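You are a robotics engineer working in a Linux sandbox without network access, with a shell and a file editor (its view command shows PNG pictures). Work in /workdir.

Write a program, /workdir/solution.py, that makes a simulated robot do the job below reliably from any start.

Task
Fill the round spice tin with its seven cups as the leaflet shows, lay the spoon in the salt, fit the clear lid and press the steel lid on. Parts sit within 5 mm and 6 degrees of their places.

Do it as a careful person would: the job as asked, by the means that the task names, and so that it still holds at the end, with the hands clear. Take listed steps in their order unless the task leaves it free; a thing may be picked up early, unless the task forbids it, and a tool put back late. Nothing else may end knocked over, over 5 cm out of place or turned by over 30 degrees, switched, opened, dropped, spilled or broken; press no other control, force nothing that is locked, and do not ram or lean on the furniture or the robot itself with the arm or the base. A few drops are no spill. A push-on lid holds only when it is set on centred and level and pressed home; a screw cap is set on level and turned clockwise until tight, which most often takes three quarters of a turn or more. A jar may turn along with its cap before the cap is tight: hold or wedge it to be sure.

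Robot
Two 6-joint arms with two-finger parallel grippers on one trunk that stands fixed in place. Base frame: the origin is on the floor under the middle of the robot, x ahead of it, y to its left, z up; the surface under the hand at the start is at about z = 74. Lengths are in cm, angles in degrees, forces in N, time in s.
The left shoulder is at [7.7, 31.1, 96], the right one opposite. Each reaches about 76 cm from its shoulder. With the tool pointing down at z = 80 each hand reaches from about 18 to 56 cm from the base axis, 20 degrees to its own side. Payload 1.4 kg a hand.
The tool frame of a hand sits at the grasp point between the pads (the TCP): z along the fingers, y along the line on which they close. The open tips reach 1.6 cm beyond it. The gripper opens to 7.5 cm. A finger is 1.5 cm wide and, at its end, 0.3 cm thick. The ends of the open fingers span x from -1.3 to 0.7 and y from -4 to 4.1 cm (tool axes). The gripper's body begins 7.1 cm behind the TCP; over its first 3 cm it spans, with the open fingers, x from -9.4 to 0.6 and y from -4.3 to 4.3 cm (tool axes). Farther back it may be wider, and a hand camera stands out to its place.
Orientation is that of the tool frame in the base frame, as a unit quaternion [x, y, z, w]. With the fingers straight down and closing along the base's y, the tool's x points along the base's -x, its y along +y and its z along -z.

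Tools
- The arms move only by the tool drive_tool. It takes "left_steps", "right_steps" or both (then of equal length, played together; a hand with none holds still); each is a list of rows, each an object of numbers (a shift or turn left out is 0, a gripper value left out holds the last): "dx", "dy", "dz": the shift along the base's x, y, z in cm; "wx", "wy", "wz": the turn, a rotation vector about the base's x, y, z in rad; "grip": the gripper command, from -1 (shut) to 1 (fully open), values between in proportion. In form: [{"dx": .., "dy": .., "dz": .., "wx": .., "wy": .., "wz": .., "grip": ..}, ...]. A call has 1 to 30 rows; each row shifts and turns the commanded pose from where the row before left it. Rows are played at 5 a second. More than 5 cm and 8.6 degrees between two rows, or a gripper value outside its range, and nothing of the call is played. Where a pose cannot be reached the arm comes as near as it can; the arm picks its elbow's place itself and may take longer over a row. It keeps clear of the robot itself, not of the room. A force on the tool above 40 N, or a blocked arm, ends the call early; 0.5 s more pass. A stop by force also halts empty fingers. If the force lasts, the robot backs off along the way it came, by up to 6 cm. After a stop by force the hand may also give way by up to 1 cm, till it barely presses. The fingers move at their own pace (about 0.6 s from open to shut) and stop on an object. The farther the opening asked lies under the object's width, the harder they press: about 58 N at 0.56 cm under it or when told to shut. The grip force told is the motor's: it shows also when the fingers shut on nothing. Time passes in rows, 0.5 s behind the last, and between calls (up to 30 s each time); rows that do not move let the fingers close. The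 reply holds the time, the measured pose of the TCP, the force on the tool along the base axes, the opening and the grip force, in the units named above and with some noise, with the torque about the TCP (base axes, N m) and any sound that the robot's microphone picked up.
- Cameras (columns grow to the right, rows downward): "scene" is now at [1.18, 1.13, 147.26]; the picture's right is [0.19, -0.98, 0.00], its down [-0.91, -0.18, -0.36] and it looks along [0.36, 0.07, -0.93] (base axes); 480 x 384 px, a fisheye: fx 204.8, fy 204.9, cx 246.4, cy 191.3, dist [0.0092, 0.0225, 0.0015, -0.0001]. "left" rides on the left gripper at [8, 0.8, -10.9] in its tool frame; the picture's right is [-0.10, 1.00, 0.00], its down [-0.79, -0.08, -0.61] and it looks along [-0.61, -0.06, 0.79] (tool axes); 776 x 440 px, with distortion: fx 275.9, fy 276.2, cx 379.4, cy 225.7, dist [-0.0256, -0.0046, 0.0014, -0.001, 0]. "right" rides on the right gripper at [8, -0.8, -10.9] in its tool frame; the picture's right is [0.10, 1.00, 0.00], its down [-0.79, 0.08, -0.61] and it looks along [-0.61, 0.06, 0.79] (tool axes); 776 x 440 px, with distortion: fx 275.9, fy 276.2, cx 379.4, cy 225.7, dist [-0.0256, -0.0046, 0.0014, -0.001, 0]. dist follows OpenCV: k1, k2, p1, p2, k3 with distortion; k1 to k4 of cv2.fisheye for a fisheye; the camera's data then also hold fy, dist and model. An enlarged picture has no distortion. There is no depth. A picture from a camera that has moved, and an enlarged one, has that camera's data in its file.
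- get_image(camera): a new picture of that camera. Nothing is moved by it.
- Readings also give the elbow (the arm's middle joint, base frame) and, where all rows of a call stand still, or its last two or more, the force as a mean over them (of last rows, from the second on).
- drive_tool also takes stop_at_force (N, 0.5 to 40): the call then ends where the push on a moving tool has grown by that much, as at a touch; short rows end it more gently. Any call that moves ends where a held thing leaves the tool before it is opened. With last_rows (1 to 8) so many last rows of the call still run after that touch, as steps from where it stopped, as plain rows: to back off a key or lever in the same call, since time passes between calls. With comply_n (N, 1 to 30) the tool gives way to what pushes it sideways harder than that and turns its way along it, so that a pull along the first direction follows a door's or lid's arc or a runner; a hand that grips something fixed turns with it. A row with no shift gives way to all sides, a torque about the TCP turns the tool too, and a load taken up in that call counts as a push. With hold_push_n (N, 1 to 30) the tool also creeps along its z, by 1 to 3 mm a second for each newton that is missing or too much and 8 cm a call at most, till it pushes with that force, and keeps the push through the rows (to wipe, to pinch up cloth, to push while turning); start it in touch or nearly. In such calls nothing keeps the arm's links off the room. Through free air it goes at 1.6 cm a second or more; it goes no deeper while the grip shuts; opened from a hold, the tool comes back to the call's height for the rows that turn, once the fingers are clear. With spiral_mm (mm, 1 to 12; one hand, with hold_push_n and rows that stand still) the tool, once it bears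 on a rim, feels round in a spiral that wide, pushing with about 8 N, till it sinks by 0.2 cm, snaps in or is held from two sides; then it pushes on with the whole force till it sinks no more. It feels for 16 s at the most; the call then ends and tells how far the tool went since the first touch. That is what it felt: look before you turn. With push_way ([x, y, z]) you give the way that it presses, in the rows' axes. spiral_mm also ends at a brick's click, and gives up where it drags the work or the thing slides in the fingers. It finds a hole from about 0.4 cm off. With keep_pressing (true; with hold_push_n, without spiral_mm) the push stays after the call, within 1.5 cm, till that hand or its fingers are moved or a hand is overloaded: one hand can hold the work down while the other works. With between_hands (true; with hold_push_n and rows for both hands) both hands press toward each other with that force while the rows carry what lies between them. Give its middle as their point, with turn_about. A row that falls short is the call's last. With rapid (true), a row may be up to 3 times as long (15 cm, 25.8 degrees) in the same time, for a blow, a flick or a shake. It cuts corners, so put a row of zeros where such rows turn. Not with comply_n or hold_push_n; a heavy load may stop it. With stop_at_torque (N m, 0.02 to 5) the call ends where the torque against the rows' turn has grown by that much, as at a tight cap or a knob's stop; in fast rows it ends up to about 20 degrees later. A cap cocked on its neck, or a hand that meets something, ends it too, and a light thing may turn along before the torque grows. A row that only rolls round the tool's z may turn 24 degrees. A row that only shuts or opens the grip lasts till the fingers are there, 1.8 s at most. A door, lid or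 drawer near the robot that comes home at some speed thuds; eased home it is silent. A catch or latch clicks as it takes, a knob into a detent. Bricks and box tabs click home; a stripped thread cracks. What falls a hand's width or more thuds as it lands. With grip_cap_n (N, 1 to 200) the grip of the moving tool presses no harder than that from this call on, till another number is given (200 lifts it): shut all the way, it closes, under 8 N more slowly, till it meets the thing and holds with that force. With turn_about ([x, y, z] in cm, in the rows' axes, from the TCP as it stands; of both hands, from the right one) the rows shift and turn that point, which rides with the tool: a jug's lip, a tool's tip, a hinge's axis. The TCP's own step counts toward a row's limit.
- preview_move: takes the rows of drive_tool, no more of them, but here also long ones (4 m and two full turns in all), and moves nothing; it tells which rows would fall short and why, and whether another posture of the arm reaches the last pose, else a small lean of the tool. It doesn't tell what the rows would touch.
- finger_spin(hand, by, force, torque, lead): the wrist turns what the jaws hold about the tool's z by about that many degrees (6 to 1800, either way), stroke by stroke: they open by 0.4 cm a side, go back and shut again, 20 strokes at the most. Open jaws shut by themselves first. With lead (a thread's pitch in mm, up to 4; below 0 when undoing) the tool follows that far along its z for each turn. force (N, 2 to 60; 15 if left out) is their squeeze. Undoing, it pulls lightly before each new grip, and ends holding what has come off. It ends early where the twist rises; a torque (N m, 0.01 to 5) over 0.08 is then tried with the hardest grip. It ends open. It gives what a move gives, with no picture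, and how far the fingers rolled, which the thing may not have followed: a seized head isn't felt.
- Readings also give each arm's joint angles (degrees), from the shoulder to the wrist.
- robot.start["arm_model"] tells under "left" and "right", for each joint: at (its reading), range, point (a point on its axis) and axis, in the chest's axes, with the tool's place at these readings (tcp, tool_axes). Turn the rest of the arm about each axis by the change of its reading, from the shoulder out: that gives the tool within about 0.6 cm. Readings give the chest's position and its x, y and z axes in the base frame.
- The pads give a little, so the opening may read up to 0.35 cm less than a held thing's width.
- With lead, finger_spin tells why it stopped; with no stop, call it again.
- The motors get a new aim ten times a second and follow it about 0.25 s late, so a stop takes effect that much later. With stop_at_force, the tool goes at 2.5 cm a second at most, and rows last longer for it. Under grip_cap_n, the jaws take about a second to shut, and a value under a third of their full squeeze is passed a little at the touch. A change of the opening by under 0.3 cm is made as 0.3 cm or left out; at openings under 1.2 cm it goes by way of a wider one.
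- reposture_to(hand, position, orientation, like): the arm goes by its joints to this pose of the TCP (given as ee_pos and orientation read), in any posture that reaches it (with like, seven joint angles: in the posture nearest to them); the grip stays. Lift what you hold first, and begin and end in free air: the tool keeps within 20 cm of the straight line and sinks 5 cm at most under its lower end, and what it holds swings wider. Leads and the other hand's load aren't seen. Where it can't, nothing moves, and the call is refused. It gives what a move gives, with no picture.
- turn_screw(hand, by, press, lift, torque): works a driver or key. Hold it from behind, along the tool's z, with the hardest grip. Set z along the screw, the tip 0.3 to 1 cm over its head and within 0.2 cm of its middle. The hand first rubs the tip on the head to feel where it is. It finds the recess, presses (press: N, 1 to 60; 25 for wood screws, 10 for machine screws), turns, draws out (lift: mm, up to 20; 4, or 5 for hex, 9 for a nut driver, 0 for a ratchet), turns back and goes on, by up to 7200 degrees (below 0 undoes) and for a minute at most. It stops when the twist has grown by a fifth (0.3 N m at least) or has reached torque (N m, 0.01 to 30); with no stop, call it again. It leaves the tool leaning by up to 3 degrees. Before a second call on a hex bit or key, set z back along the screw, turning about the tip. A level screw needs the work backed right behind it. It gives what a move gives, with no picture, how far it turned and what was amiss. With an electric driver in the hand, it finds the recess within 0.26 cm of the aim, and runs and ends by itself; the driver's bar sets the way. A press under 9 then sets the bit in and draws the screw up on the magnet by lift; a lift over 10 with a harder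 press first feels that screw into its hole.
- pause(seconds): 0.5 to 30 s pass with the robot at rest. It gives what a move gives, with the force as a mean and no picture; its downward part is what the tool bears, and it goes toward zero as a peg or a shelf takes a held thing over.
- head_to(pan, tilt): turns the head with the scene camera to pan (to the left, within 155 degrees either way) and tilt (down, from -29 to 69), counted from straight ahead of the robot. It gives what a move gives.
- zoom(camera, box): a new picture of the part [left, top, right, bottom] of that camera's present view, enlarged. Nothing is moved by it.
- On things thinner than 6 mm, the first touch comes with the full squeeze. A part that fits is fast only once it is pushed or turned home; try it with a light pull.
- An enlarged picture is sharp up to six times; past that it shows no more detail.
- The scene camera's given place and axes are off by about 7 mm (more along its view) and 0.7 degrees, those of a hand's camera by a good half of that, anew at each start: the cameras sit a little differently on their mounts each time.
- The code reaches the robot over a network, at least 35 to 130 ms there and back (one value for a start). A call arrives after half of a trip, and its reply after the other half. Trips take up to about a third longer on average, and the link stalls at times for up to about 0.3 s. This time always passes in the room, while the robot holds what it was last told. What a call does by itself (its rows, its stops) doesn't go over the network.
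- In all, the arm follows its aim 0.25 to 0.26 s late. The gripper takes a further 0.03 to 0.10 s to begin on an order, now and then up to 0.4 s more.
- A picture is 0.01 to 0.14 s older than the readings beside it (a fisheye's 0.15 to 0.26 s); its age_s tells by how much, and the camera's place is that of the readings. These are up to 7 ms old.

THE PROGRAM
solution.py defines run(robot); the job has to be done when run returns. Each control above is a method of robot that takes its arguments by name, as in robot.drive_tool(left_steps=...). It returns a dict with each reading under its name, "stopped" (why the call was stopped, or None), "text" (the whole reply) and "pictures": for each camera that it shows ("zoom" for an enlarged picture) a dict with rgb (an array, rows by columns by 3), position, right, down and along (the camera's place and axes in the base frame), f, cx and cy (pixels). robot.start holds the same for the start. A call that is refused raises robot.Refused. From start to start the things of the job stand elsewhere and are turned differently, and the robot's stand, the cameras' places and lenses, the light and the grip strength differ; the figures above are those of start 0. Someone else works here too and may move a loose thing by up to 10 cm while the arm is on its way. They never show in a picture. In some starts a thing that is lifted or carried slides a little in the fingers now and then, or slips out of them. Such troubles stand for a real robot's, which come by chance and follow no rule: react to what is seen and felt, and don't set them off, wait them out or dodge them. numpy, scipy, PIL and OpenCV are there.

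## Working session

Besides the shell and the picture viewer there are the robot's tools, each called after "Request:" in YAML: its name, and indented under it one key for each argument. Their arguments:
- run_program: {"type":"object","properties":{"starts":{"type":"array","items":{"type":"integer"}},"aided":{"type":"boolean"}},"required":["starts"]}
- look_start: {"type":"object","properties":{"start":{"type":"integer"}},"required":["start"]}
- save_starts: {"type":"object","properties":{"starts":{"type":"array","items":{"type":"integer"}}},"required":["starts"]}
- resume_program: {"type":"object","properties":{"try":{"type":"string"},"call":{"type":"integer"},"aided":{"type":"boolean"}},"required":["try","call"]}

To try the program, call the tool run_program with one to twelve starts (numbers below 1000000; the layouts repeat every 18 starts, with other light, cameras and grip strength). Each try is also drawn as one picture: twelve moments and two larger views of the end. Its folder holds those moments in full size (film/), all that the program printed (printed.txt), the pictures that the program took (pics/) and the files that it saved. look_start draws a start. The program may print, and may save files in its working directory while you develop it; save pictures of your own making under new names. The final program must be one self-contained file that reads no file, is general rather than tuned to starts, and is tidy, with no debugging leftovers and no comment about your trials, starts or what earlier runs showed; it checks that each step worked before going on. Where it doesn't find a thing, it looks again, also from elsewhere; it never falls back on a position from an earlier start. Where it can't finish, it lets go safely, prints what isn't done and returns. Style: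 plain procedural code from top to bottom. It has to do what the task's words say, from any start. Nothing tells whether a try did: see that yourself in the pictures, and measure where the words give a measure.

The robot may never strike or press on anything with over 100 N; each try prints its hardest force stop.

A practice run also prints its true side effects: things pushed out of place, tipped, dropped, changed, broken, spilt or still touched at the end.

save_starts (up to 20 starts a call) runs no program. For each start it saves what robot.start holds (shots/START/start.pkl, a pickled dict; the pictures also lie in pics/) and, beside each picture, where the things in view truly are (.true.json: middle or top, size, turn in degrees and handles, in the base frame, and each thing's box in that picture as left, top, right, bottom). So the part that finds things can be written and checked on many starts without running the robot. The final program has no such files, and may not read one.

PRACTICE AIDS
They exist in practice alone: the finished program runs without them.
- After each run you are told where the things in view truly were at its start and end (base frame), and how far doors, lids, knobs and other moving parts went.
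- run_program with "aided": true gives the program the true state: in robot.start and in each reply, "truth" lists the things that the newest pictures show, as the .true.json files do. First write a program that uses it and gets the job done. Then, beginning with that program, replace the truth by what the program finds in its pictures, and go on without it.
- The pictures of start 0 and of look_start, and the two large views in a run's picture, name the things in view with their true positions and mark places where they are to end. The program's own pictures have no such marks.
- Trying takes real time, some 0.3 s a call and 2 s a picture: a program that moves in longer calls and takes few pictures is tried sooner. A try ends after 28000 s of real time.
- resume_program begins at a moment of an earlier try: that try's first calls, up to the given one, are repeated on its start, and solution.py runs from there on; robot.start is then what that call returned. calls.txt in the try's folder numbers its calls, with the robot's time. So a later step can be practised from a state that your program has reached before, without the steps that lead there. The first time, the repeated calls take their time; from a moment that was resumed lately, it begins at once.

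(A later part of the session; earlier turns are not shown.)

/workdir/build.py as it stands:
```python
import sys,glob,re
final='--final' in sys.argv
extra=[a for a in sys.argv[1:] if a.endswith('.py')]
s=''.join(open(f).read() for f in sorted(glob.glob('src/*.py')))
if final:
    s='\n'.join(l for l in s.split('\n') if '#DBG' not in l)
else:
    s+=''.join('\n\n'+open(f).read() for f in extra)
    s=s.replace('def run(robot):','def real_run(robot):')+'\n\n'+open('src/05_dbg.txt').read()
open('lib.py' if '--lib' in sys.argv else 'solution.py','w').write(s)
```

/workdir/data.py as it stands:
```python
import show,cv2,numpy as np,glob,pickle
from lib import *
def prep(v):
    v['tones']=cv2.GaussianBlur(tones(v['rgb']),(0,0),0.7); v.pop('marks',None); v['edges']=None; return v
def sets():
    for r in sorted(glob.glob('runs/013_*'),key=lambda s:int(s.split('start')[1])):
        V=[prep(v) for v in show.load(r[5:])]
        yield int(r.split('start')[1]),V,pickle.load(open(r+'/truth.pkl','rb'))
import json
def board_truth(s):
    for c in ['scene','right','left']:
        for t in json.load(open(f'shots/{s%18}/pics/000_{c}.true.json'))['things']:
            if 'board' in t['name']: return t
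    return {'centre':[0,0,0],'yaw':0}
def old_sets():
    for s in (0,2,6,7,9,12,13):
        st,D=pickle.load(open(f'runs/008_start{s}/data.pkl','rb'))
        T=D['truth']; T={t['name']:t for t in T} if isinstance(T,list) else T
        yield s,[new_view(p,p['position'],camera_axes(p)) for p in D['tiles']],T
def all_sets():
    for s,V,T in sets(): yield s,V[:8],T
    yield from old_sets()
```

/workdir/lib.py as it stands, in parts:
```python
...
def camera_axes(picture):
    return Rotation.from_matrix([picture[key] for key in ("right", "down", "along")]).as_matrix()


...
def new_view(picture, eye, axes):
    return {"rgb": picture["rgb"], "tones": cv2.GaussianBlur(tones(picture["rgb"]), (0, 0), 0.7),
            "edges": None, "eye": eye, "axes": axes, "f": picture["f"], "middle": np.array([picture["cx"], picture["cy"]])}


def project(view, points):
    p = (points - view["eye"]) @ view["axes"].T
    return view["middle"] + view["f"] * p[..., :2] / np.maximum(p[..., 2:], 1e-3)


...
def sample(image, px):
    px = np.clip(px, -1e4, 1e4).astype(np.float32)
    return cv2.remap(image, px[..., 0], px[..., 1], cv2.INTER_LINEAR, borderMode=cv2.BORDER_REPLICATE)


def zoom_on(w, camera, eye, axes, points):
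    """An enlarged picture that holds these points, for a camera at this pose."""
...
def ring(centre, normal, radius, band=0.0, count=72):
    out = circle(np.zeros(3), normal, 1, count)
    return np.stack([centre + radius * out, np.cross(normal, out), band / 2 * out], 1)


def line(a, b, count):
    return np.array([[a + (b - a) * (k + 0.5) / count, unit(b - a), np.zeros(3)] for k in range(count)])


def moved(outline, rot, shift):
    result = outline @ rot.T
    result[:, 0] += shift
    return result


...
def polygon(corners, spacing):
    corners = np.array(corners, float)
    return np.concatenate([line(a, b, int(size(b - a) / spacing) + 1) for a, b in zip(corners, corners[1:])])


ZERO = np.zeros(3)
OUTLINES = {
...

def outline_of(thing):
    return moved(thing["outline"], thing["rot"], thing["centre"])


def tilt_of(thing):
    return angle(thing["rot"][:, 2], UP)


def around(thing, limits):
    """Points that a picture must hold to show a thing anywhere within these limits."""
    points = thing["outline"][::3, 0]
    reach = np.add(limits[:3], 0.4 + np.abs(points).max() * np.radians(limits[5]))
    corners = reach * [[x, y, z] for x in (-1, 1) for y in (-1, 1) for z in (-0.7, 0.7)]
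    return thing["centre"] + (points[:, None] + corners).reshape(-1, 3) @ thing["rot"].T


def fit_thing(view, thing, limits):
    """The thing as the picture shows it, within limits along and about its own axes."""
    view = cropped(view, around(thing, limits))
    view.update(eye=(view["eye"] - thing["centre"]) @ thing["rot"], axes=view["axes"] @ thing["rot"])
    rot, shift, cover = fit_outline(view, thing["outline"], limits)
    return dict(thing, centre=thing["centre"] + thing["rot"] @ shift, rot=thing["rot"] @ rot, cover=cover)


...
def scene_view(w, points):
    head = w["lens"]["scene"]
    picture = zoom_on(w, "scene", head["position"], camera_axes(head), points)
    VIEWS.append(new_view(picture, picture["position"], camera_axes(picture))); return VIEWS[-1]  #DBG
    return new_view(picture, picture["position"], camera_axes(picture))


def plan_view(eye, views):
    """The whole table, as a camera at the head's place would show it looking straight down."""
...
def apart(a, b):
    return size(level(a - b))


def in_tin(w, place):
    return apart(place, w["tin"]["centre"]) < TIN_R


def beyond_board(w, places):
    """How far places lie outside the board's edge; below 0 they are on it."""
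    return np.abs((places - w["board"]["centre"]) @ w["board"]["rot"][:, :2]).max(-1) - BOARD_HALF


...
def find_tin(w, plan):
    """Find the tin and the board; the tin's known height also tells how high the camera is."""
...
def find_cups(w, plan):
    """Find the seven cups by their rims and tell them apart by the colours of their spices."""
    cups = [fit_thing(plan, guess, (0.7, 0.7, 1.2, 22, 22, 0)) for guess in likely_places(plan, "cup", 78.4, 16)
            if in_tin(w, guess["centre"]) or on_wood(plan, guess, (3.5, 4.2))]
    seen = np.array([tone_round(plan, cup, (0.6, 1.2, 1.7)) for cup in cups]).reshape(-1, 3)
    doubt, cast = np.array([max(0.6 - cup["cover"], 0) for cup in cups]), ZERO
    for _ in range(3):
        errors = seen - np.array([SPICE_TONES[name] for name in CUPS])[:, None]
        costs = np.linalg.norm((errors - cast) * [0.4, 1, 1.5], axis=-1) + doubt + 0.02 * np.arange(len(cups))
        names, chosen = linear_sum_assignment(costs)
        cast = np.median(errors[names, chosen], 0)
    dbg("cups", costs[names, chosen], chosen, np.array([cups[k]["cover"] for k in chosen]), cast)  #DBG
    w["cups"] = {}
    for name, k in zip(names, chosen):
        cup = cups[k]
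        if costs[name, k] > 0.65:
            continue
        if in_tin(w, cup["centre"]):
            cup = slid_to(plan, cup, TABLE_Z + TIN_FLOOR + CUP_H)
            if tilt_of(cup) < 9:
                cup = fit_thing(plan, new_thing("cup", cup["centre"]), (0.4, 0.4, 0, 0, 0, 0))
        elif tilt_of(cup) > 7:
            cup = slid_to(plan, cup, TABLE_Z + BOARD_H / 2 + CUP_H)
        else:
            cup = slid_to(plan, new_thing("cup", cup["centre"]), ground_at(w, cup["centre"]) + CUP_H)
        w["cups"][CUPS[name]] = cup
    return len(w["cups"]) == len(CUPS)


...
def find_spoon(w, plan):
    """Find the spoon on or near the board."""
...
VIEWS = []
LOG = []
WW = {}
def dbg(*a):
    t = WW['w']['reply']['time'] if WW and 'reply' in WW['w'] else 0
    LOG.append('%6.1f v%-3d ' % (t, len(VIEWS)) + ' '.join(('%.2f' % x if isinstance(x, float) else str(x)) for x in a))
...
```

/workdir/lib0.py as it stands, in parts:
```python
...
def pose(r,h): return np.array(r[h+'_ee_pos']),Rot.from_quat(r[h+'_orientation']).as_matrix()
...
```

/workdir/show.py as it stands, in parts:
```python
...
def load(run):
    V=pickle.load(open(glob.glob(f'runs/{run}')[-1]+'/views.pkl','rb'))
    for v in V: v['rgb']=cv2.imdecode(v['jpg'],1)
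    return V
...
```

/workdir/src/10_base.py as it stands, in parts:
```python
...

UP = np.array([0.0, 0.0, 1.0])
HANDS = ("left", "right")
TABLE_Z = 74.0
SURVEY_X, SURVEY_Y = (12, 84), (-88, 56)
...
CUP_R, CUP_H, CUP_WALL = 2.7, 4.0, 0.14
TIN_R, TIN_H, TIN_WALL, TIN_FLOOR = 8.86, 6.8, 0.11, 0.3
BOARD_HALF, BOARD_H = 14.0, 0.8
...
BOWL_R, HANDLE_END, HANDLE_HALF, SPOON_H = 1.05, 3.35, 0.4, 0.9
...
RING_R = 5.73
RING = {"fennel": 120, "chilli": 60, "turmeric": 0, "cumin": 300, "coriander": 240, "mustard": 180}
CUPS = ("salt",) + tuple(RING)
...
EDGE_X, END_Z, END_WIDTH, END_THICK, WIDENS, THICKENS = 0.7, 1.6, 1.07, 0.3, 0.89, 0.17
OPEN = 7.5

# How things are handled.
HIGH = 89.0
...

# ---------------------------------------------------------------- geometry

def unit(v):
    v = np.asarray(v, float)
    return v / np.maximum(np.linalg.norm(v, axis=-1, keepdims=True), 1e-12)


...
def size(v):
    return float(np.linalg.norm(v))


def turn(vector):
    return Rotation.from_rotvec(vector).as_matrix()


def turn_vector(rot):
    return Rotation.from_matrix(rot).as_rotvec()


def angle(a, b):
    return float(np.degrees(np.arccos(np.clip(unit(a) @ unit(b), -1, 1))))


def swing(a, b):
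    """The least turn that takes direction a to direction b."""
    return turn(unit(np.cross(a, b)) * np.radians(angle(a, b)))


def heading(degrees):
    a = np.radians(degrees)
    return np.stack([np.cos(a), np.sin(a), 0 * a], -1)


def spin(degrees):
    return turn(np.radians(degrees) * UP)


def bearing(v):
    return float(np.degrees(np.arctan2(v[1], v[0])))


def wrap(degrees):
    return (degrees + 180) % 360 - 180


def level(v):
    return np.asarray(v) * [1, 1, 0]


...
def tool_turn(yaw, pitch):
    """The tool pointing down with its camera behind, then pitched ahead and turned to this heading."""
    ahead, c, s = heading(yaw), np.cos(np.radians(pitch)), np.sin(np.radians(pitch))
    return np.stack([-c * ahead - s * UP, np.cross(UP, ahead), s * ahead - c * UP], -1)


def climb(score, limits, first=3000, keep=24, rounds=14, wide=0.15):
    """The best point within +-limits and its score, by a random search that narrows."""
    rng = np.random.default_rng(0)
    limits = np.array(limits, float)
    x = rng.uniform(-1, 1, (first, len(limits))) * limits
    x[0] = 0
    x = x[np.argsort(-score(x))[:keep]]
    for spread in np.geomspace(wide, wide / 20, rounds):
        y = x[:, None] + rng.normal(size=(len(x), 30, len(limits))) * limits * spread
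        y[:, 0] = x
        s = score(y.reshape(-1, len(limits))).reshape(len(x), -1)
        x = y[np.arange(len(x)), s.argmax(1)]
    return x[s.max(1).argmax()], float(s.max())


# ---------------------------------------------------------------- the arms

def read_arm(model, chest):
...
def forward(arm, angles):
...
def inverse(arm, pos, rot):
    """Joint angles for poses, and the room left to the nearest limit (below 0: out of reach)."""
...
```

```bash
cd /workdir; cp -r src old/src_v1; cat > src/24_motion.py <<'E'


# ---------------------------------------------------------------- moving

def note(w, reply):
    """Keep what a reply tells of both hands."""
    for hand in HANDS:
        w[hand].update(pos=np.array(reply[hand + "_ee_pos"]), gap=reply[hand + "_finger_gap"],
                       rot=Rotation.from_quat(reply[hand + "_orientation"]).as_matrix())
    w["reply"] = reply  #DBG
    return reply


def play_rows(w, arm, rows, **options):
    reply = note(w, w["robot"].drive_tool(**{arm["hand"] + "_steps": rows}, **options))
    if reply["stopped"]: dbg("STOPPED", reply["stopped"], reply[arm["hand"] + "_ft_force"])  #DBG
    return not reply["stopped"]


def pose_of(arm):
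    """Where the tool truly is: its reading, set right by what a camera last saw."""
    return arm["pos"] + arm["offset"], arm["tilt"] @ arm["rot"]


def as_read(arm, pos, rot):
    return pos - arm["offset"], arm["tilt"].T @ rot


def forget_sightings(arm):
    """Go back to the usual error of the arm's readings, as before a move to another place."""
    arm.update(offset=np.median(arm["offsets"], 0), tilt=np.eye(3))


def drive(w, arm, path, step=2.5):
    """Lead the tool through poses as they would be read. Each joint is sent on by the slack that
    it must take up first. Tells whether the tool got through."""
    rows, pos, rot = [], arm["pos"], arm["rot"]
    joints, slack = inverse(arm, pos, rot)[0], arm["slack"]
    for next_pos, next_rot in path:
        last, joints = joints, inverse(arm, next_pos, next_rot)[0]
        slack = np.clip(slack + 4 * (joints - last), -SLACK, SLACK)
        plain, sent = forward(arm, joints), forward(arm, joints + slack - arm["slack"])
        next_pos, next_rot = next_pos + sent[0] - plain[0], sent[1] @ plain[1].T @ next_rot
        move = np.r_[next_pos - pos, turn_vector(next_rot @ rot.T)]
        count = int(max(size(move[:3]) / step, size(move[3:]) / 0.12)) + 1
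        rows += [dict(zip(("dx", "dy", "dz", "wx", "wy", "wz"), (move / count).tolist()))] * count
        pos, rot = next_pos, next_rot
    rows.append(STILL)
    done = all(play_rows(w, arm, rows[i:i + 30]) for i in range(0, len(rows), 30))
    arm["slack"] = np.clip(slack + joints - inverse(arm, arm["pos"], arm["rot"])[0], -SLACK, SLACK)
    arm["parked"] = False
    return done


def off_by(arm, pos, rot):
    """How far the tool is from a pose; height counts for less, and a degree for 0.08 cm."""
    now_pos, now_rot = pose_of(arm)
    return max(size((pos - now_pos) * [1, 1, 0.4]), 0.08 * np.degrees(size(turn_vector(rot @ now_rot.T))))


def go(w, arm, pos, rot, within):
    """Go to a pose in free air, and make up for what the soft joints leave short."""
    for _ in range(5):
        if off_by(arm, pos, rot) < within:
            break
        if not drive(w, arm, [as_read(arm, pos, rot)]):
            return False
    dbg("go", _, pos - pose_of(arm)[0], "%.2f" % off_by(arm, pos, rot))  #DBG
    return True


def creep(w, arm, pos, rot, step=0.7):
    """Go straight to a pose in short steps, each set right by the readings. Ends where it is held up."""
    start = pose_of(arm)[0]
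    count, way, short = int(size(pos - start) / step) + 1, unit(pos - start), 0.0
    for k in range(1, count + 1):
        aim, was_short = start + (pos - start) * k / count, short
        if not drive(w, arm, [as_read(arm, aim, rot)], step=1.0):
            return False
        short = (aim - pose_of(arm)[0]) @ way
        dbg("  creep", aim - pose_of(arm)[0], np.array(w["reply"][arm["hand"] + "_ft_force"]))  #DBG
        if short > 0.45 and was_short > 0.25 and way[2] < 0:
            dbg("HELD UP", size(pos - pose_of(arm)[0]))  #DBG
            return False
    return True


def rise(w, arm, by, step=0.7):
    pos, rot = pose_of(arm)
    return creep(w, arm, pos + by * UP, rot, step)


def push_down(w, arm, force, rows):
    """Let the tool sink till it pushes with this force."""
    return play_rows(w, arm, [STILL] * rows, hold_push_n=force, push_way=[0, 0, -1])


def within_reach(arm, pos, rot):
    """The position, drawn toward the shoulder as far as the arm needs to reach it with ease."""
    options = pos - np.arange(0, 12, 0.25)[:, None] * unit(level(pos - arm["shoulder"]))
    return options[np.argmax(inverse(arm, options, rot)[1] > 4)]


def yaw_of(rot):
    return bearing(rot[:, 1]) - 90


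def travel(w, arm, pos, rot):
    """Rise clear of everything, swing round the shoulder and come down to a pose."""
    pos, rot = as_read(arm, pos, rot)
    ends, leans = [], []
    for p, r in ((arm["pos"], arm["rot"]), (pos, rot)):
        out = level(p - arm["shoulder"])
        ends.append([bearing(out), size(out), max(p[2], HIGH), wrap(yaw_of(r) - bearing(out))])
        leans.append(spin(-yaw_of(r)) @ r)
    first, change, lean = np.array(ends[0]), np.diff(ends, axis=0)[0], turn_vector(leans[1] @ leans[0].T)
    count = int(max(abs(change[0]) / 3, abs(change[1]) / 2.3, abs(change[0] + change[3]) / 6.5, size(lean) / 0.1)) + 1
    path = []
    for part in np.linspace(0, 1, count + 1):
        way, out, z, yaw = first + part * change
        r = spin(way + yaw) @ turn(part * lean) @ leans[0]
        path.append((within_reach(arm, level(arm["shoulder"]) + out * heading(way) + z * UP, r), r))
    return drive(w, arm, path + [(within_reach(arm, pos, rot), rot)], step=3.0)


def set_gap(w, arm, gap, force=20):
    play_rows(w, arm, [{"grip": float(np.clip(2 * gap / OPEN - 1, -1, 1))}] + [STILL] * 4, grip_cap_n=force)
    dbg("gap", gap, arm["gap"], w["reply"][arm["hand"] + "_gripper_force"], w["reply"][arm["hand"] + "_ft_force"])  #DBG


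def park(w, arm):
    """Take an empty hand out of the head camera's view."""
    if not arm["parked"] and not arm["width"]:
        side = np.sign(arm["shoulder"][1])
        forget_sightings(arm)
        travel(w, arm, np.array([14, 52 * side, 97]), tool_turn(70 * side, 0))
        set_gap(w, arm, OPEN)
        arm["parked"] = True
E
cat >> src/25_survey.py <<'E'


def survey(w, find, *what):
    """Picture the whole table and find the tin and what is asked for; if need be, with the head turned."""
    for hand in HANDS:
        park(w, w[hand])
    for pan, tilt in HEAD_POSES:
        if w["head"] != (pan, tilt):
            w["robot"].head_to(pan=pan, tilt=tilt)
            w["robot"].pause(seconds=0.5)
            w["head"], w["lens"]["scene"] = (pan, tilt), w["robot"].get_image(camera="scene")["pictures"]["scene"]
        w["head_error"] = ZERO
        tiles = [scene_view(w, np.array([[x + a, y + b, 77.0] for a in (-1, 18, 37) for b in (-1, 18, 37)]))
                 for x in range(*SURVEY_X, 36) for y in range(*SURVEY_Y, 36)]
        del VIEWS[-8:]  #DBG
        plan = plan_view(tiles[0]["eye"], tiles)
        VIEWS.append(plan)  #DBG
        if find_tin(w, plan) and find(w, plan, *what):
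            return True
        dbg("SURVEY FAILED")  #DBG
    return False
E
python3 - <<'E'
s=open('/workdir/src/25_survey.py').read()
s=s.replace('''    VIEWS.append(new_view(picture, picture["position"], camera_axes(picture))); return VIEWS[-1]  #DBG
    return new_view(picture, picture["position"], camera_axes(picture))''','''    view = new_view(picture, picture["position"] - w["head_error"], camera_axes(picture))
    VIEWS.append(view)  #DBG
    return view''')
open('/workdir/src/25_survey.py','w').write(s)
s=open('/workdir/src/10_base.py').read()
i=s.index('# How things are handled.'); j=s.index('# ---------------------------------------------------------------- geometry')
s=s[:i]+'''# Moving and looking.
HIGH = 89.0
SLACK = np.array([0.17, 0.35, 0.1, 0.12, 0.17, 0.2])
STILL = {"dx": 0.0}
HEAD_POSES = ((-3, 56), (12, 50), (-18, 62))


'''+s[j:]
open('/workdir/src/10_base.py','w').write(s)
E
rm src/30_motion.py; cat > src/30_hand.py <<'E'


# ---------------------------------------------------------------- the hand's camera

def hand_view(w, arm, points):
    """An enlarged picture of these points by the hand's camera."""
    pos, rot = pose_of(arm)
    picture = zoom_on(w, arm["hand"], pos + rot @ arm["eye"], arm["axes"] @ rot.T, points)
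    arm["rot"] = camera_axes(picture).T @ arm["axes"]
    arm["pos"] = picture["position"] - arm["rot"] @ arm["eye_as_read"]
    pos, rot = pose_of(arm)
    view = new_view(picture, pos + rot @ arm["eye"], arm["axes"] @ rot.T)
    VIEWS.append(view)  #DBG
    return view


def finger_outline(gap):
    """The edges of both fingertips, in tool axes."""
    corners = np.array([[EDGE_X, gap / 2 + END_THICK + 1.6 * THICKENS, END_Z - 1.6],
                        [EDGE_X, gap / 2 + END_THICK, END_Z], [EDGE_X, gap / 2, END_Z],
                        [EDGE_X - END_WIDTH, gap / 2, END_Z], [EDGE_X - END_WIDTH - WIDENS, gap / 2, END_Z - 1]])
    one = np.concatenate([line(a, b, count) for a, b, count in zip(corners, corners[1:], (10, 6, 6, 6))])
    return np.r_[one, one * [1, -1, 1]]


def sight_fingers(w, arm):
    """Find where the camera sits on the hand from the outline of the open fingertips."""
    pos, rot = pose_of(arm)
    outline = finger_outline(arm["gap"])
    points = outline[:, 0]
    view = hand_view(w, arm, pos + np.r_[points * [1, 1.35, 1] + [1.5, 0, 1], points - [1.5, 0, 1]] @ rot.T)
    view.update(eye=arm["eye_as_read"], axes=arm["axes"], tones=cv2.GaussianBlur(view["tones"], (0, 0), 1.0))
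    across = unit(project(view, points + 0.01 * outline[:, 1]) - project(view, points))[:, ::-1] * [2.5, -2.5]
    arm["fingers"].append((view, points, across))

    def score(shifts):
        total = 0
        for seen, edge, out in arm["fingers"]:
            px = project(seen, edge - shifts[:, None])
            step = np.linalg.norm(sample(seen["tones"], px + out) - sample(seen["tones"], px - out), axis=-1)
            total = total + (step / (step + 0.6)).mean(1)
        return total

    shift = climb(score, [1.3, 1.3, 1.3])
    arm["eye"] = arm["eye_as_read"] + shift
    view["marks"] = [(project(view, points - shift) - view["middle"], np.ones(len(points), bool))]  #DBG
    dbg("fingers", arm["hand"], shift, score(shift[None]) / len(arm["fingers"]))  #DBG


def correct(arm, seen, known):
    """Set the hand's pose right: what seemed to lie at one pose lies at another."""
    fix = known["rot"] @ seen["rot"].T
    dbg("   fix", (known["centre"] - seen["centre"]), np.degrees(turn_vector(fix)), "cover %.2f" % seen.get("cover", 0))  #DBG
    arm["offset"] = known["centre"] + fix @ (pose_of(arm)[0] - seen["centre"]) - arm["pos"]
    arm["tilt"] = fix @ arm["tilt"]


def locate(w, arm, thing, reach, tilt):
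    """Tie the hand's pose to a thing whose place is known. Tells whether the thing was seen."""
    limits = (reach, reach, 0.7 * reach + 0.1, tilt, tilt, tilt * thing["turns"])
    seen = fit_thing(hand_view(w, arm, around(thing, limits)), thing, limits)
    if seen["cover"] > thing["least"]:
        correct(arm, seen, thing)
    else: dbg("NOT SEEN", seen["cover"], seen["centre"] - thing["centre"])  #DBG
    return seen["cover"] > thing["least"]


def tin_and_cups(w, arm):
    """The tin's rim and as much of its cups' rims as the hand's camera can see, as one thing."""
    pos, rot = pose_of(arm)
    eye, tin, rims = pos + rot @ arm["eye"], w["tin"], [outline_of(w["tin"])]
    for cup in w["cups"].values():
        if in_tin(w, cup["centre"]):
            rim = outline_of(cup)
            passing = eye + (rim[:, 0] - eye) * (tin["centre"][2] - eye[2]) / (cup["centre"][2] - eye[2])
            rims.append(rim[np.linalg.norm(passing - tin["centre"], axis=1) < TIN_R - 0.3])
    ring_begun = any(apart(rim[:, 0].mean(0), tin["centre"]) > CUP_R for rim in rims[1:] if len(rim) > 15)
    return dict(tin, outline=moved(np.concatenate(rims), np.eye(3), -tin["centre"]), turns=ring_begun, least=0.25)


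def held_thing(arm):
    pos, rot = pose_of(arm)
    return dict(arm["hold"], centre=pos + rot @ arm["hold"]["centre"], rot=rot @ arm["hold"]["rot"])


def holding(arm):
    return arm["width"] > 0 and abs(arm["gap"] + 0.1 - arm["width"]) < 0.4


def sight_held(w, arm):
    """See how the thing lies in the fingers. Tells whether it is there."""
    if not holding(arm):
        return False
    limits = arm["hold"]["slides"]
    view = hand_view(w, arm, around(held_thing(arm), limits))
    seen, (pos, rot) = fit_thing(view, held_thing(arm), limits), pose_of(arm)
    dbg("   held", (seen["centre"] - pos) @ rot - arm["hold"]["centre"], np.degrees(turn_vector(arm["hold"]["rot"].T @ rot.T @ seen["rot"])), "cover %.2f" % seen["cover"], arm["gap"])  #DBG
    if seen["cover"] > seen["least"]:
        arm["hold"] = dict(seen, centre=(seen["centre"] - pos) @ rot, rot=rot.T @ seen["rot"])
    return True
E
cat > src/40_plan.py <<'E'


# ---------------------------------------------------------------- choosing a grip
# A hold is a thing as it lies in a hand's tool axes. A station is a place where a thing is taken or
# set down: its "centre", the "turns" that it may have there, and the fingers' "gap" when they are open.

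def new_hold(kind, hand, pitch, point, yaw=0, at=ZERO):
    """The hold with this point of the tool at a point of the thing, and the tool so pitched and turned."""
    rot = tool_turn(yaw, pitch).T
    return dict(new_thing(kind, point - rot @ at, rot), hand=hand, odd=abs(pitch - 15) / 300)


def grip_point(pitch, inset, depth):
    """The point, in tool axes, that lies depth above the fingers' ends and inset from their straight edge."""
    return np.array([EDGE_X - inset, 0, END_Z]) + depth * UP @ tool_turn(0, pitch)


def tool_pose(hold, centre, rot):
    """The tool's pose that has a held thing at this pose."""
    tool = rot @ hold["rot"].T
    return centre - tool @ hold["centre"], tool


def any_heading(rot):
    return swing(UP, rot[:, 2]) @ np.array([spin(yaw) for yaw in range(-180, 180, 5)])


def finger_points(gap):
    return np.array([[x, side * (gap / 2 + min(END_THICK + THICKENS * back, 0.8)), END_Z - back]
                     for back in (0, 0.45, 0.9, 1.3, 2, 2.7, 3.2, 3.7, 4.4, 5.5, 7, 8.7) for side in (-1, 1)
                     for x in np.linspace(EDGE_X, EDGE_X - END_WIDTH - WIDENS * back, 3 if back < 2 else 5)])


BODY_POINTS = np.array([[x, y, z] for x in (-9.4, -6, -3, 0.6) for y in (-4.3, 0, 4.3) for z in (-7.1, -10)]
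                       + [[x, y, z] for x in (7.3, 10.1) for y in (-2, 0, 2) for z in (-13.2, -11.8, -10.4)])


def obstacles(w, at):
    """What the hand must miss near a place: (top's centre, inner radius, outer radius, margin)."""
    within = in_tin(w, at)
    things = [(w["tin"]["centre"], TIN_R - 0.18, TIN_R, 0.1 if within else 0.8)]
    things += [(cup["centre"] + CUP_R * size(level(cup["rot"][:, 2])) * UP, CUP_R - CUP_WALL, CUP_R,
                0 if within and in_tin(w, cup["centre"]) else 0.6) for cup in w["cups"].values()]
    return [(top, inner if outer > CUP_R or apart(top, at) < CUP_R else -9, outer, margin)
            for top, inner, outer, margin in things if apart(top, at) < outer + 17]


def distance_to(beside, above):
    return np.where((beside > 0) & (above > 0), np.hypot(beside, above), np.maximum(beside, above)).min(1)


def ease(w, arm, pos, rot, hand, things):
    """How much room, in cm, each pose leaves to the things and to the ends of the arm's reach."""
    reach = np.minimum(inverse(arm, pos, rot)[1], inverse(arm, pos + 5 * UP, rot)[1] + 3)
    result, near = (reach - 8) / 30 - 9 * (reach < 1), reach >= 1
    points = np.float32(pos[near, None] + hand @ rot[near].transpose(0, 2, 1))
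    height = points[..., 2] - TABLE_Z
    rooms = [result[near], height[:, -len(BODY_POINTS):].min(1) - BOARD_H - 1, height.min(1) + 0.4,
             distance_to(beyond_board(w, points), height - BOARD_H) + 0.4]
    for top, inner, outer, margin in things:
        out = np.hypot(points[..., 0] - top[0], points[..., 1] - top[1])
        rooms.append(distance_to(np.maximum(out - outer, inner - out), points[..., 2] - top[2]) - margin)
    result[near] = np.min(rooms, 0)
    return result


def rate(w, holds, station):
    """The station, with the best turn for each hold and the room that this leaves."""
    hand, things = np.r_[finger_points(station["gap"]), BODY_POINTS], obstacles(w, station["centre"])
    rooms, best = [], []
    for hold in holds:
        arm = w[hold["hand"]]
        pos, rot = tool_pose(hold, station["centre"], station["turns"])
        room = ease(w, arm, pos, rot, hand, things)
        best.append(np.argmax(np.minimum(room, 0.8) + rot[:, :, 1] @ np.cross(UP, unit(pos[0] - arm["shoulder"])) / 50))
        rooms.append(min(room[best[-1]], 0.6))
    return dict(station, room=np.array(rooms), rots=station["turns"][best])


def free_spots(w, radius):
    """Spots on the board where a thing of this radius can stand clear of the others."""
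    steps = np.linspace(-1, 1, 5) * (BOARD_HALF - radius - 1.8)
    spots = [w["board"]["centre"] + w["board"]["rot"] @ [x, y, 0] for x in steps for y in steps]
    others = [(cup["centre"], CUP_R) for cup in w["cups"].values()] + [(w["tin"]["centre"], TIN_R)]
    others += [(w["spoon"]["centre"], HANDLE_END)] * (radius == CUP_R and bool(w["spoon"]))
    return [spot for spot in spots if all(apart(spot, centre) > radius + r + 1.8 for centre, r in others)]


def best_move(holds, start, end):
    """The hold that leaves most room at both of two rated stations, with those stations and that room."""
    room = np.minimum(start["room"], end["room"])
    k = np.argmax(room - [hold["odd"] for hold in holds])
    return {"hold": holds[k], "room": room[k],
            "start": dict(start, rot=start["rots"][k]), "end": dict(end, rot=end["rots"][k])}


def plan_move(w, holds, start, end, stops):
    """The move from start to end or, if no one grip suits both, to the best stop on the way."""
    start, end = rate(w, holds, start), rate(w, holds, end)
    move = best_move(holds, start, end)
    room = move["room"] + 0.1
    if room < min(start["room"].max(), end["room"].max(), 0.3):
        for stop in sorted(stops, key=lambda stop: apart(stop["centre"], end["centre"])):
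            stop = rate(w, holds, stop)
            first = best_move(holds, start, stop)
            least = min(first["room"], best_move(holds, stop, end)["room"])
            if least > room:
                move, room = first, least + 0.03
    return move
E
cat > src/50_handle.py <<'E'


# ---------------------------------------------------------------- taking and setting down

def pose_over(arm, station, height):
    return tool_pose(arm["hold"], station["centre"] + height * station["rot"][:, 2], station["rot"])


def approach(w, arm, station, thing, stages):
    """Come down to a station in stages; at each, look at a thing (or the tin) and set the hand right."""
    for height, within in stages:
        pos, rot = pose_over(arm, station, height)
        above = pos + station["rot"][:, 2] * max((pose_of(arm)[0] - pos) @ station["rot"][:, 2], 0)
        if not (go(w, arm, above, rot, 2 * within) and creep(w, arm, pos, rot, 0.7 + height / 5)):
            return False
        for _ in range(4):
            if not locate(w, arm, thing or tin_and_cups(w, arm), 0.8, 4):
                return False
            if arm["width"] and height > 3 and not sight_held(w, arm):
                return False
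            dbg("stage", height, off_by(arm, *pose_over(arm, station, height)), "est", held_thing(arm)["centre"])  #DBG
            truth(w)  #DBG
            if off_by(arm, *pose_over(arm, station, height)) < 1.4 * within:
                break
            if not go(w, arm, *pose_over(arm, station, height), within):
                return False
    return True


def look_into_tin(w, arm, rot):
    """Bring the hand over the tin, where its camera sees the whole rim, and find the tin."""
    if not travel(w, arm, w["tin"]["centre"] - rot[:, 2] * 7.5 / -rot[2, 2], rot):
        return False
    if not locate(w, arm, w["tin"], 3.5, 8):
        return False
    arm["offsets"].append(arm["offset"])
    return True


def take(w, move, thing, width, force):
    """Grip a thing and lift it clear. Tells whether the hand holds it."""
    station, arm = move["start"], w[move["hold"]["hand"]]
    arm["hold"], inside = move["hold"], in_tin(w, thing["centre"])
    pos, rot = pose_over(arm, station, 0)
    if not (look_into_tin(w, arm, rot) if inside else travel(w, arm, pos + 7 * UP, rot)):
        return False
    if len(arm["fingers"]) < 4 and arm["gap"] > OPEN - 0.3:
        sight_fingers(w, arm)
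    if not (inside or locate(w, arm, thing, 3.5, 9)):
        return False
    set_gap(w, arm, station["gap"])
    stages = ((4.4, 0.1), (1.7, 0.1)) if inside else ((3.5, 0.3), (1.6, 0.12))
    if not approach(w, arm, station, None if inside else thing, stages):
        return False
    arm["offsets"].append(arm["offset"])
    if not creep(w, arm, pos, rot) and size(pos - pose_of(arm)[0]) > 0.6:
        return False
    set_gap(w, arm, 0, force)
    arm["width"] = width
    truth(w)  #DBG
    if not (holding(arm) and rise(w, arm, 1.4) and rise(w, arm, 6 if inside else 3, 1.5)):
        return False
    truth(w)  #DBG
    if not inside:
        forget_sightings(arm)
    return sight_held(w, arm)


def let_go(w, arm, gap):
    """Open the fingers and draw the hand straight up."""
    if arm["width"]:
        arm["width"] = 0
        set_gap(w, arm, gap)
    truth(w)  #DBG
    if arm["pos"][2] < HIGH - 4:
        rise(w, arm, 1.4)
        rise(w, arm, HIGH - 3.5 - arm["pos"][2], 1.5)
    truth(w)  #DBG


def set_in_tin(w, arm, station, stages):
    """Lower the held thing to its place in the tin. Tells whether it got there."""
    if not (look_into_tin(w, arm, pose_over(arm, station, 0)[1]) and sight_held(w, arm)):
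        return False
    rated = rate(w, [arm["hold"]], station)
    station = dict(station, rot=rated["rots"][0])
    dbg("room now", rated["room"][0], bearing(station["rot"][:, 0]))  #DBG
    if not approach(w, arm, station, None, stages):
        return False
    pos, rot = pose_over(arm, station, -0.08)
    creep(w, arm, pos, rot, 0.5)
    dbg("down", pose_of(arm)[0] - pos, "est", held_thing(arm)["centre"])  #DBG
    truth(w)  #DBG
    return pose_of(arm)[0][2] - pos[2] < 1.0


def set_on_ground(w, arm, station):
    """Stand the held thing at a free spot, feeling for the ground."""
    forget_sightings(arm)
    if travel(w, arm, *pose_over(arm, station, 2.2)) and holding(arm):
        push_down(w, arm, 2, 16)
    dbg("ground", pose_of(arm)[0] - pose_over(arm, station, 0)[0], w["reply"]["text"][-300:])  #DBG
    truth(w)  #DBG


def deliver(w, move, stops, stages):
    """Set the held thing down where the move ends; if that fails, on a free spot."""
    arm, end = w[move["hold"]["hand"]], move["end"]
    if in_tin(w, end["centre"]) and not set_in_tin(w, arm, end, stages) and holding(arm):
        dbg("FALLBACK")  #DBG
        rise(w, arm, max(HIGH - 2 - arm["pos"][2], 0.1))
        rated = [rate(w, [arm["hold"]], stop) for stop in stops + [move["start"]] * (not stops)]
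        end = max(rated, key=lambda stop: stop["room"][0] + apart(stop["centre"], w["tin"]["centre"]) / 200)
        end["rot"] = end["rots"][0]
    if not in_tin(w, end["centre"]):
        set_on_ground(w, arm, end)
    let_go(w, arm, end["gap"])
E
cat > src/60_cups.py <<'E'


# ---------------------------------------------------------------- the cups

CUP_HOLDS = [new_hold("cup", hand, pitch, grip_point(pitch, inset, 0.9))
             for hand in HANDS for pitch in range(0, 50, 5) for inset in (0.25, 0.5, 0.8)]


def place_of(w, name):
    """Where the middle of a cup's rim belongs."""
    middle = w["tin"]["centre"] - (TIN_H - TIN_FLOOR - CUP_H) * UP
    return middle + RING_R * heading(RING[name]) if name in RING else middle


def roomiest_near(w, place):
    """The place, shifted a little away from a cup that stands too near it."""
    options = place + np.array([[x, y, 0] for x in np.linspace(-0.2, 0.2, 21) for y in np.linspace(-0.2, 0.2, 21)])
    gaps = [TIN_R - TIN_WALL - CUP_R - np.linalg.norm(level(options - w["tin"]["centre"]), axis=1)]
    gaps += [np.linalg.norm(level(options - cup["centre"]), axis=1) - 2 * CUP_R for cup in w["cups"].values()]
    return options[np.argmax(np.minimum(np.min(gaps, 0), 0.25) - 0.5 * np.linalg.norm(options - place, axis=1))]


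def cup_station(w, centre, rot=np.eye(3)):
    return {"centre": centre, "turns": any_heading(rot), "gap": 2 * CUP_R + 0.6 if in_tin(w, centre) else OPEN}


def move_cup(w, name):
    """Take a cup to its place, or to a spot from which another grip can take it there."""
    cup = w["cups"].pop(name)
    stops = [cup_station(w, spot + CUP_H * UP) for spot in free_spots(w, CUP_R)]
    move = plan_move(w, CUP_HOLDS, cup_station(w, cup["centre"], cup["rot"]),
                     cup_station(w, roomiest_near(w, place_of(w, name))), stops)
    show_move(w, name + " cup", move)  #DBG
    w["cups"][name] = cup
    taken = take(w, move, cup, 2 * CUP_R, 20)
    del w["cups"][name]
    if taken:
        deliver(w, move, stops, ((7.4, 0.15), (4.7, 0.1), (1.3, 0.1)))
    else:
        let_go(w, w[move["hold"]["hand"]], move["start"]["gap"])


def sits_right(w, name, within):
    cup = w["cups"][name]
    return apart(cup["centre"], place_of(w, name)) < within and tilt_of(cup) < 6


def fill_tin(w):
    """Put the cups in, in the leaflet's order, looking over all of them after each move."""
    moves, passed = dict.fromkeys(CUPS, 0), set()
    while survey(w, find_cups):
        dbg("SURVEY", w["tin"]["centre"], "%.2f" % w["tin"]["cover"], *["%s %s %.2f" % (n[:3], (c["centre"] - place_of(w, n))[:2], c.get("cover", 0)) for n, c in w["cups"].items() if in_tin(w, c["centre"])])  #DBG
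        astray = [name for name in CUPS if not sits_right(w, name, 0.4 if name in passed or moves[name] > 3 else 0.27)]
        if not astray:
            return True
        passed.update(CUPS[:CUPS.index(astray[0])])
        moves[astray[0]] += 1
        if moves[astray[0]] > 8:
            return False
        move_cup(w, astray[0])
    return False
E
cat > src/90_run.py <<'E'


# ---------------------------------------------------------------- the job

def truth(w):  #DBG
    T = {t["name"]: t for t in w["reply"].get("truth", [])}  #DBG
    w.setdefault("T", {}).update(T)  #DBG
    if w.get("now") in T and "round spice tin" in w["T"]:  #DBG
        t, tin = T[w["now"]], w["T"]["round spice tin"]  #DBG
        dbg("   truth", np.array(t["centre"]) - tin["centre"] + w["tin"]["centre"] + (t["size"][2] / 2 - 3.4) * UP, t["tilt"], t["yaw"], "tin", tin["centre"])  #DBG
def show_move(w, name, move):  #DBG
    w["now"], h = name, move["hold"]  #DBG
    dbg("====", name, h["hand"], "pitch %.0f" % angle(h["rot"][2], -UP), h["centre"], "room %.2f" % move["room"], move["start"]["centre"], "%.0f" % bearing(move["start"]["rot"][:, 0]), "->", move["end"]["centre"], "%.0f" % bearing(move["end"]["rot"][:, 0]), "TIN" if in_tin(w, move["end"]["centre"]) else "STOP")  #DBG
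def new_world(robot):
    """All that the program knows: both arms, the cameras and the things as last seen."""
    w = {"robot": robot, "lens": dict(robot.start["pictures"]), "head": None, "cups": {}, "spoon": None}
    WW["w"] = w  #DBG
    for hand in HANDS:
        w[hand] = read_arm(robot.start["arm_model"][hand], np.array(robot.start["chest position"]))
    note(w, robot.start)
    for hand in HANDS:
        arm, picture = w[hand], w["lens"][hand]
        eye = (picture["position"] - arm["pos"]) @ arm["rot"]
        arm.update(hand=hand, offset=ZERO, tilt=np.eye(3), offsets=[ZERO], slack=np.zeros(6), parked=False, width=0,
                   fingers=[], eye=eye, eye_as_read=eye, axes=camera_axes(picture) @ arm["rot"])
    return w
E
python3 - <<'E'
s=open('/workdir/src/22_things.py').read()
i=s.index('ZERO = np.zeros(3)'); j=s.index('def outline_of')
s=s[:i]+'''def kind(outline, least, slides=None, turns=False):
    """least: the share of the outline that a picture must bear out. slides: how far the thing may
    move in the fingers, along and about its axes. turns: whether its heading shows."""
    return {"outline": outline, "least": least, "slides": slides, "turns": turns}


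KINDS = {
    "cup": kind(ring(ZERO, UP, CUP_R - CUP_WALL / 2, CUP_WALL, 60), 0.4, (0.8, 0.2, 0.8, 4, 14, 0)),
    "tin": kind(ring(ZERO, UP, TIN_R - TIN_WALL / 2, TIN_WALL, 150), 0.33),
    "clear lid": kind(ring(ZERO, UP, 8.22, 0.46, 120), 0.4, (0.8, 0.4, 0.8, 5, 10, 0)),
    "steel lid": kind(np.r_[ring(ZERO, UP, 8.78, 0, 180), ring(-0.33 * UP, UP, 9.03, 0, 90)], 0.33,
                      (0.8, 0.4, 0.8, 5, 10, 0)),
    "board": kind(polygon(BOARD_HALF * np.sqrt(2) * heading(np.arange(45, 406, 90)), 1.4), 0.3),
    "spoon": kind(np.r_[ring(ZERO, UP, BOWL_R - 0.05, 0.1, 28), polygon(
        [[BOWL_R, -HANDLE_HALF, 0], [HANDLE_END, -HANDLE_HALF, 0], [HANDLE_END, HANDLE_HALF, 0],
         [BOWL_R, HANDLE_HALF, 0]], 0.1)], 0.45, (0.6, 0.5, 0.5, 20, 15, 10), turns=True)}


def new_thing(name, centre, rot=np.eye(3)):
    return dict(KINDS[name], centre=np.array(centre, float), rot=rot)


'''+s[j:]
open('/workdir/src/22_things.py','w').write(s)
s=open('/workdir/src/10_base.py').read()
s=s.replace("UP = np.array([0.0, 0.0, 1.0])","UP, ZERO = np.array([0.0, 0.0, 1.0]), np.zeros(3)")
i=s.index('def climb'); j=s.index('# ---------------------------------------------------------------- the arms')
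s=s[:i]+'''def climb(score, limits):
    """The best point within +-limits, by a random search that narrows."""
    rng = np.random.default_rng(0)
    x = rng.uniform(-1, 1, (12000, len(limits))) * limits
    x = x[np.argsort(-score(x))[:24]]
    for spread in np.geomspace(0.15, 0.007, 14):
        y = x[:, None] + rng.normal(size=(len(x), 30, len(limits))) * limits * spread
        y[:, 0] = x
        s = score(y.reshape(-1, len(limits))).reshape(len(x), -1)
        x = y[np.arange(len(x)), s.argmax(1)]
    return x[s.max(1).argmax()]


'''+s[j:]
open('/workdir/src/10_base.py','w').write(s)
s=open('/workdir/src/25_survey.py').read()
s=s.replace('''    w["cups"] = {}
    for name, k in''','''    w["cups"] = {}
    for name, k in''')
s=s.replace('''    return len(w["cups"]) == len(CUPS)''','''    return len(w["cups"]) == len(CUPS)''')
open('/workdir/src/25_survey.py','w').write(s)
E
cat > x4.py <<'E'
def run(robot):
    w = new_world(robot)
    survey(w, find_cups); find_spoon(w, VIEWS[-1])
    print(fill_tin(w), [l for l in LOG if 'SURVEY' in l][-1])
E
cat > t11.py <<'E'
from data import *
import lib,time
class R: pass
for s,V,T in all_sets():
    r=R(); r.start=pickle.load(open(f'shots/{s%18}/start.pkl','rb')); w=new_world(r)
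    plan=plan_view(V[0]['eye'],V); find_tin(w,plan); find_cups(w,plan); find_spoon(w,plan)
    o=[]; t=time.time()
    for name in CUPS:
        for k in range(3):
            cup=w['cups'].pop(name)
            stops=[cup_station(w,spot+CUP_H*UP) for spot in free_spots(w,CUP_R)]
            m=plan_move(w,CUP_HOLDS,cup_station(w,cup['centre'],cup['rot']),cup_station(w,roomiest_near(w,place_of(w,name))),stops)
            w['cups'][name]=new_thing('cup',m['end']['centre'])
            ins=in_tin(w,m['end']['centre'])
            o.append('%s%s%d %.2f%s'%(name[:3]+' ' if k==0 else '',m['hold']['hand'][0],round(angle(m['hold']['rot'][2],-UP)),m['room'],' |' if ins else '(%d)>'%len(stops)))
            if ins: break
    print(s,*o,'%.0fs'%(time.time()-t))
E
python3 build.py --lib; python3 t11.py
```

```text
1 sal r25 0.60 | fen r45 0.37 | chi l45 -0.00(7)> r40 0.37 | tur l45 0.21 | cum l25 0.60(11)> r35 0.29 | cor r45 -0.08 | mus l30 -0.08 | 2s
3 sal l15 0.60 | fen l15 0.60 | chi l40 0.37 | tur l40 0.37 | cum l40 0.37 | cor l30 0.27 | mus l15 0.12 | 1s
4 sal r20 0.60 | fen l15 0.60 | chi l40 0.31 | tur l40 0.37 | cum l40 0.37 | cor l35 0.02 | mus l15 0.12 | 1s
5 sal r15 0.60 | fen l35 0.60(6)> r40 0.60 | chi l45 -0.12 | tur r40 0.37 | cum l45 0.12(10)> r30 0.22 | cor l15 0.60(15)> r15 0.12 | mus l15 0.60(17)> r15 0.12 | 3s
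10 sal r15 0.60 | fen l15 0.60 | chi l0 0.21 | tur l40 0.37 | cum l40 0.37 | cor l15 0.60(22)> r0 0.33 | mus l15 0.12 | 2s
11 sal l15 0.60 | fen l20 0.41 | chi l40 0.35 | tur l40 0.37 | cum l40 0.37 | cor l25 0.19 | mus l15 0.12 | 1s
14 sal r25 0.60 | fen r40 0.59 | chi l45 0.60(11)> r40 0.37 | tur r40 0.37 | cum l40 0.60(17)> r30 0.27 | cor l15 0.60(22)> r0 0.20 | mus l15 0.60(24)> r15 0.12 | 5s
15 sal r30 0.60 | fen l30 0.60(10)> r40 0.60 | chi l25 0.60(13)> r40 0.37 | tur l40 0.23 | cum l40 0.60(19)> r30 0.23 | cor l35 -0.10 | mus l25 -0.00 | 4s
16 sal l15 0.60 | fen l15 0.60 | chi l40 0.37 | tur l40 0.37 | cum l40 0.37 | cor l30 0.27 | mus l15 0.12 | 1s
17 sal r25 0.60 | fen r40 0.60 | chi l35 0.60(8)> r40 0.37 | tur r40 0.37 | cum l20 0.60(13)> r40 0.37 | cor l15 0.60(21)> r0 0.33 | mus l15 0.60(23)> r15 0.11 | 4s
20 sal l30 0.60 | fen l20 0.21 | chi l40 0.22 | tur l40 0.37 | cum l45 0.18 | cor l35 -0.10 | mus l15 0.12 | 1s
24 sal r20 0.60 | fen r35 0.41 | chi l40 0.60(7)> r40 0.37 | tur r40 0.37 | cum l45 0.21(12)> r40 0.37 | cor l25 0.60(18)> r0 0.33 | mus l30 0.60(23)> r15 0.12 | 4s
0 sal l30 0.60 | fen r30 0.60 | chi l25 0.60(9)> r40 0.37 | tur l40 0.37 | cum l45 0.21 | cor l15 0.60(22)> r0 0.33 | mus l15 0.60(23)> r15 0.12 | 4s
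2 sal l30 0.60 | fen l25 0.60(9)> l20 0.41 | chi l40 0.13 | tur l40 0.34 | cum l45 0.10 | cor l35 -0.10 | mus l15 0.06 | 2s
6 sal r20 0.60 | fen r40 0.43 | chi l40 0.60(7)> r40 0.37 | tur r40 0.37 | cum l45 0.27(12)> r40 0.37 | cor l15 0.60(18)> r0 0.33 | mus l30 0.60(23)> r15 0.12 | 3s
7 sal r20 0.60 | fen r45 0.21 | chi l45 0.19(6)> r40 0.37 | tur r40 0.37 | cum r45 0.21 | cor l15 0.60(20)> r0 0.33 | mus l15 0.60(21)> r15 0.12 | 3s
9 sal r15 0.60 | fen l40 0.60(13)> r30 0.59 | chi l15 0.60(18)> r40 0.37 | tur l40 0.37 | cum l45 0.18 | cor l35 -0.10 | mus l15 0.07 | 4s
12 sal r15 0.60 | fen r15 0.60 | chi r40 0.37 | tur r40 0.37 | cum r40 0.37 | cor l15 0.60(20)> r0 0.33 | mus r15 0.12 | 2s
13 sal l45 0.60 | fen l45 0.14(6)> r40 0.60 | chi l25 0.60(12)> r40 0.37 | tur r40 0.37 | cum l45 0.60(19)> r30 0.10 | cor l15 0.60(20)> r15 0.07 | mus l15 0.60(23)> r15 0.07 | 5s
```

```bash
cd /workdir; python3 build.py x4.py; python3 -m pyflakes solution.py 2>/dev/null | head
```

```text
(no output)
```

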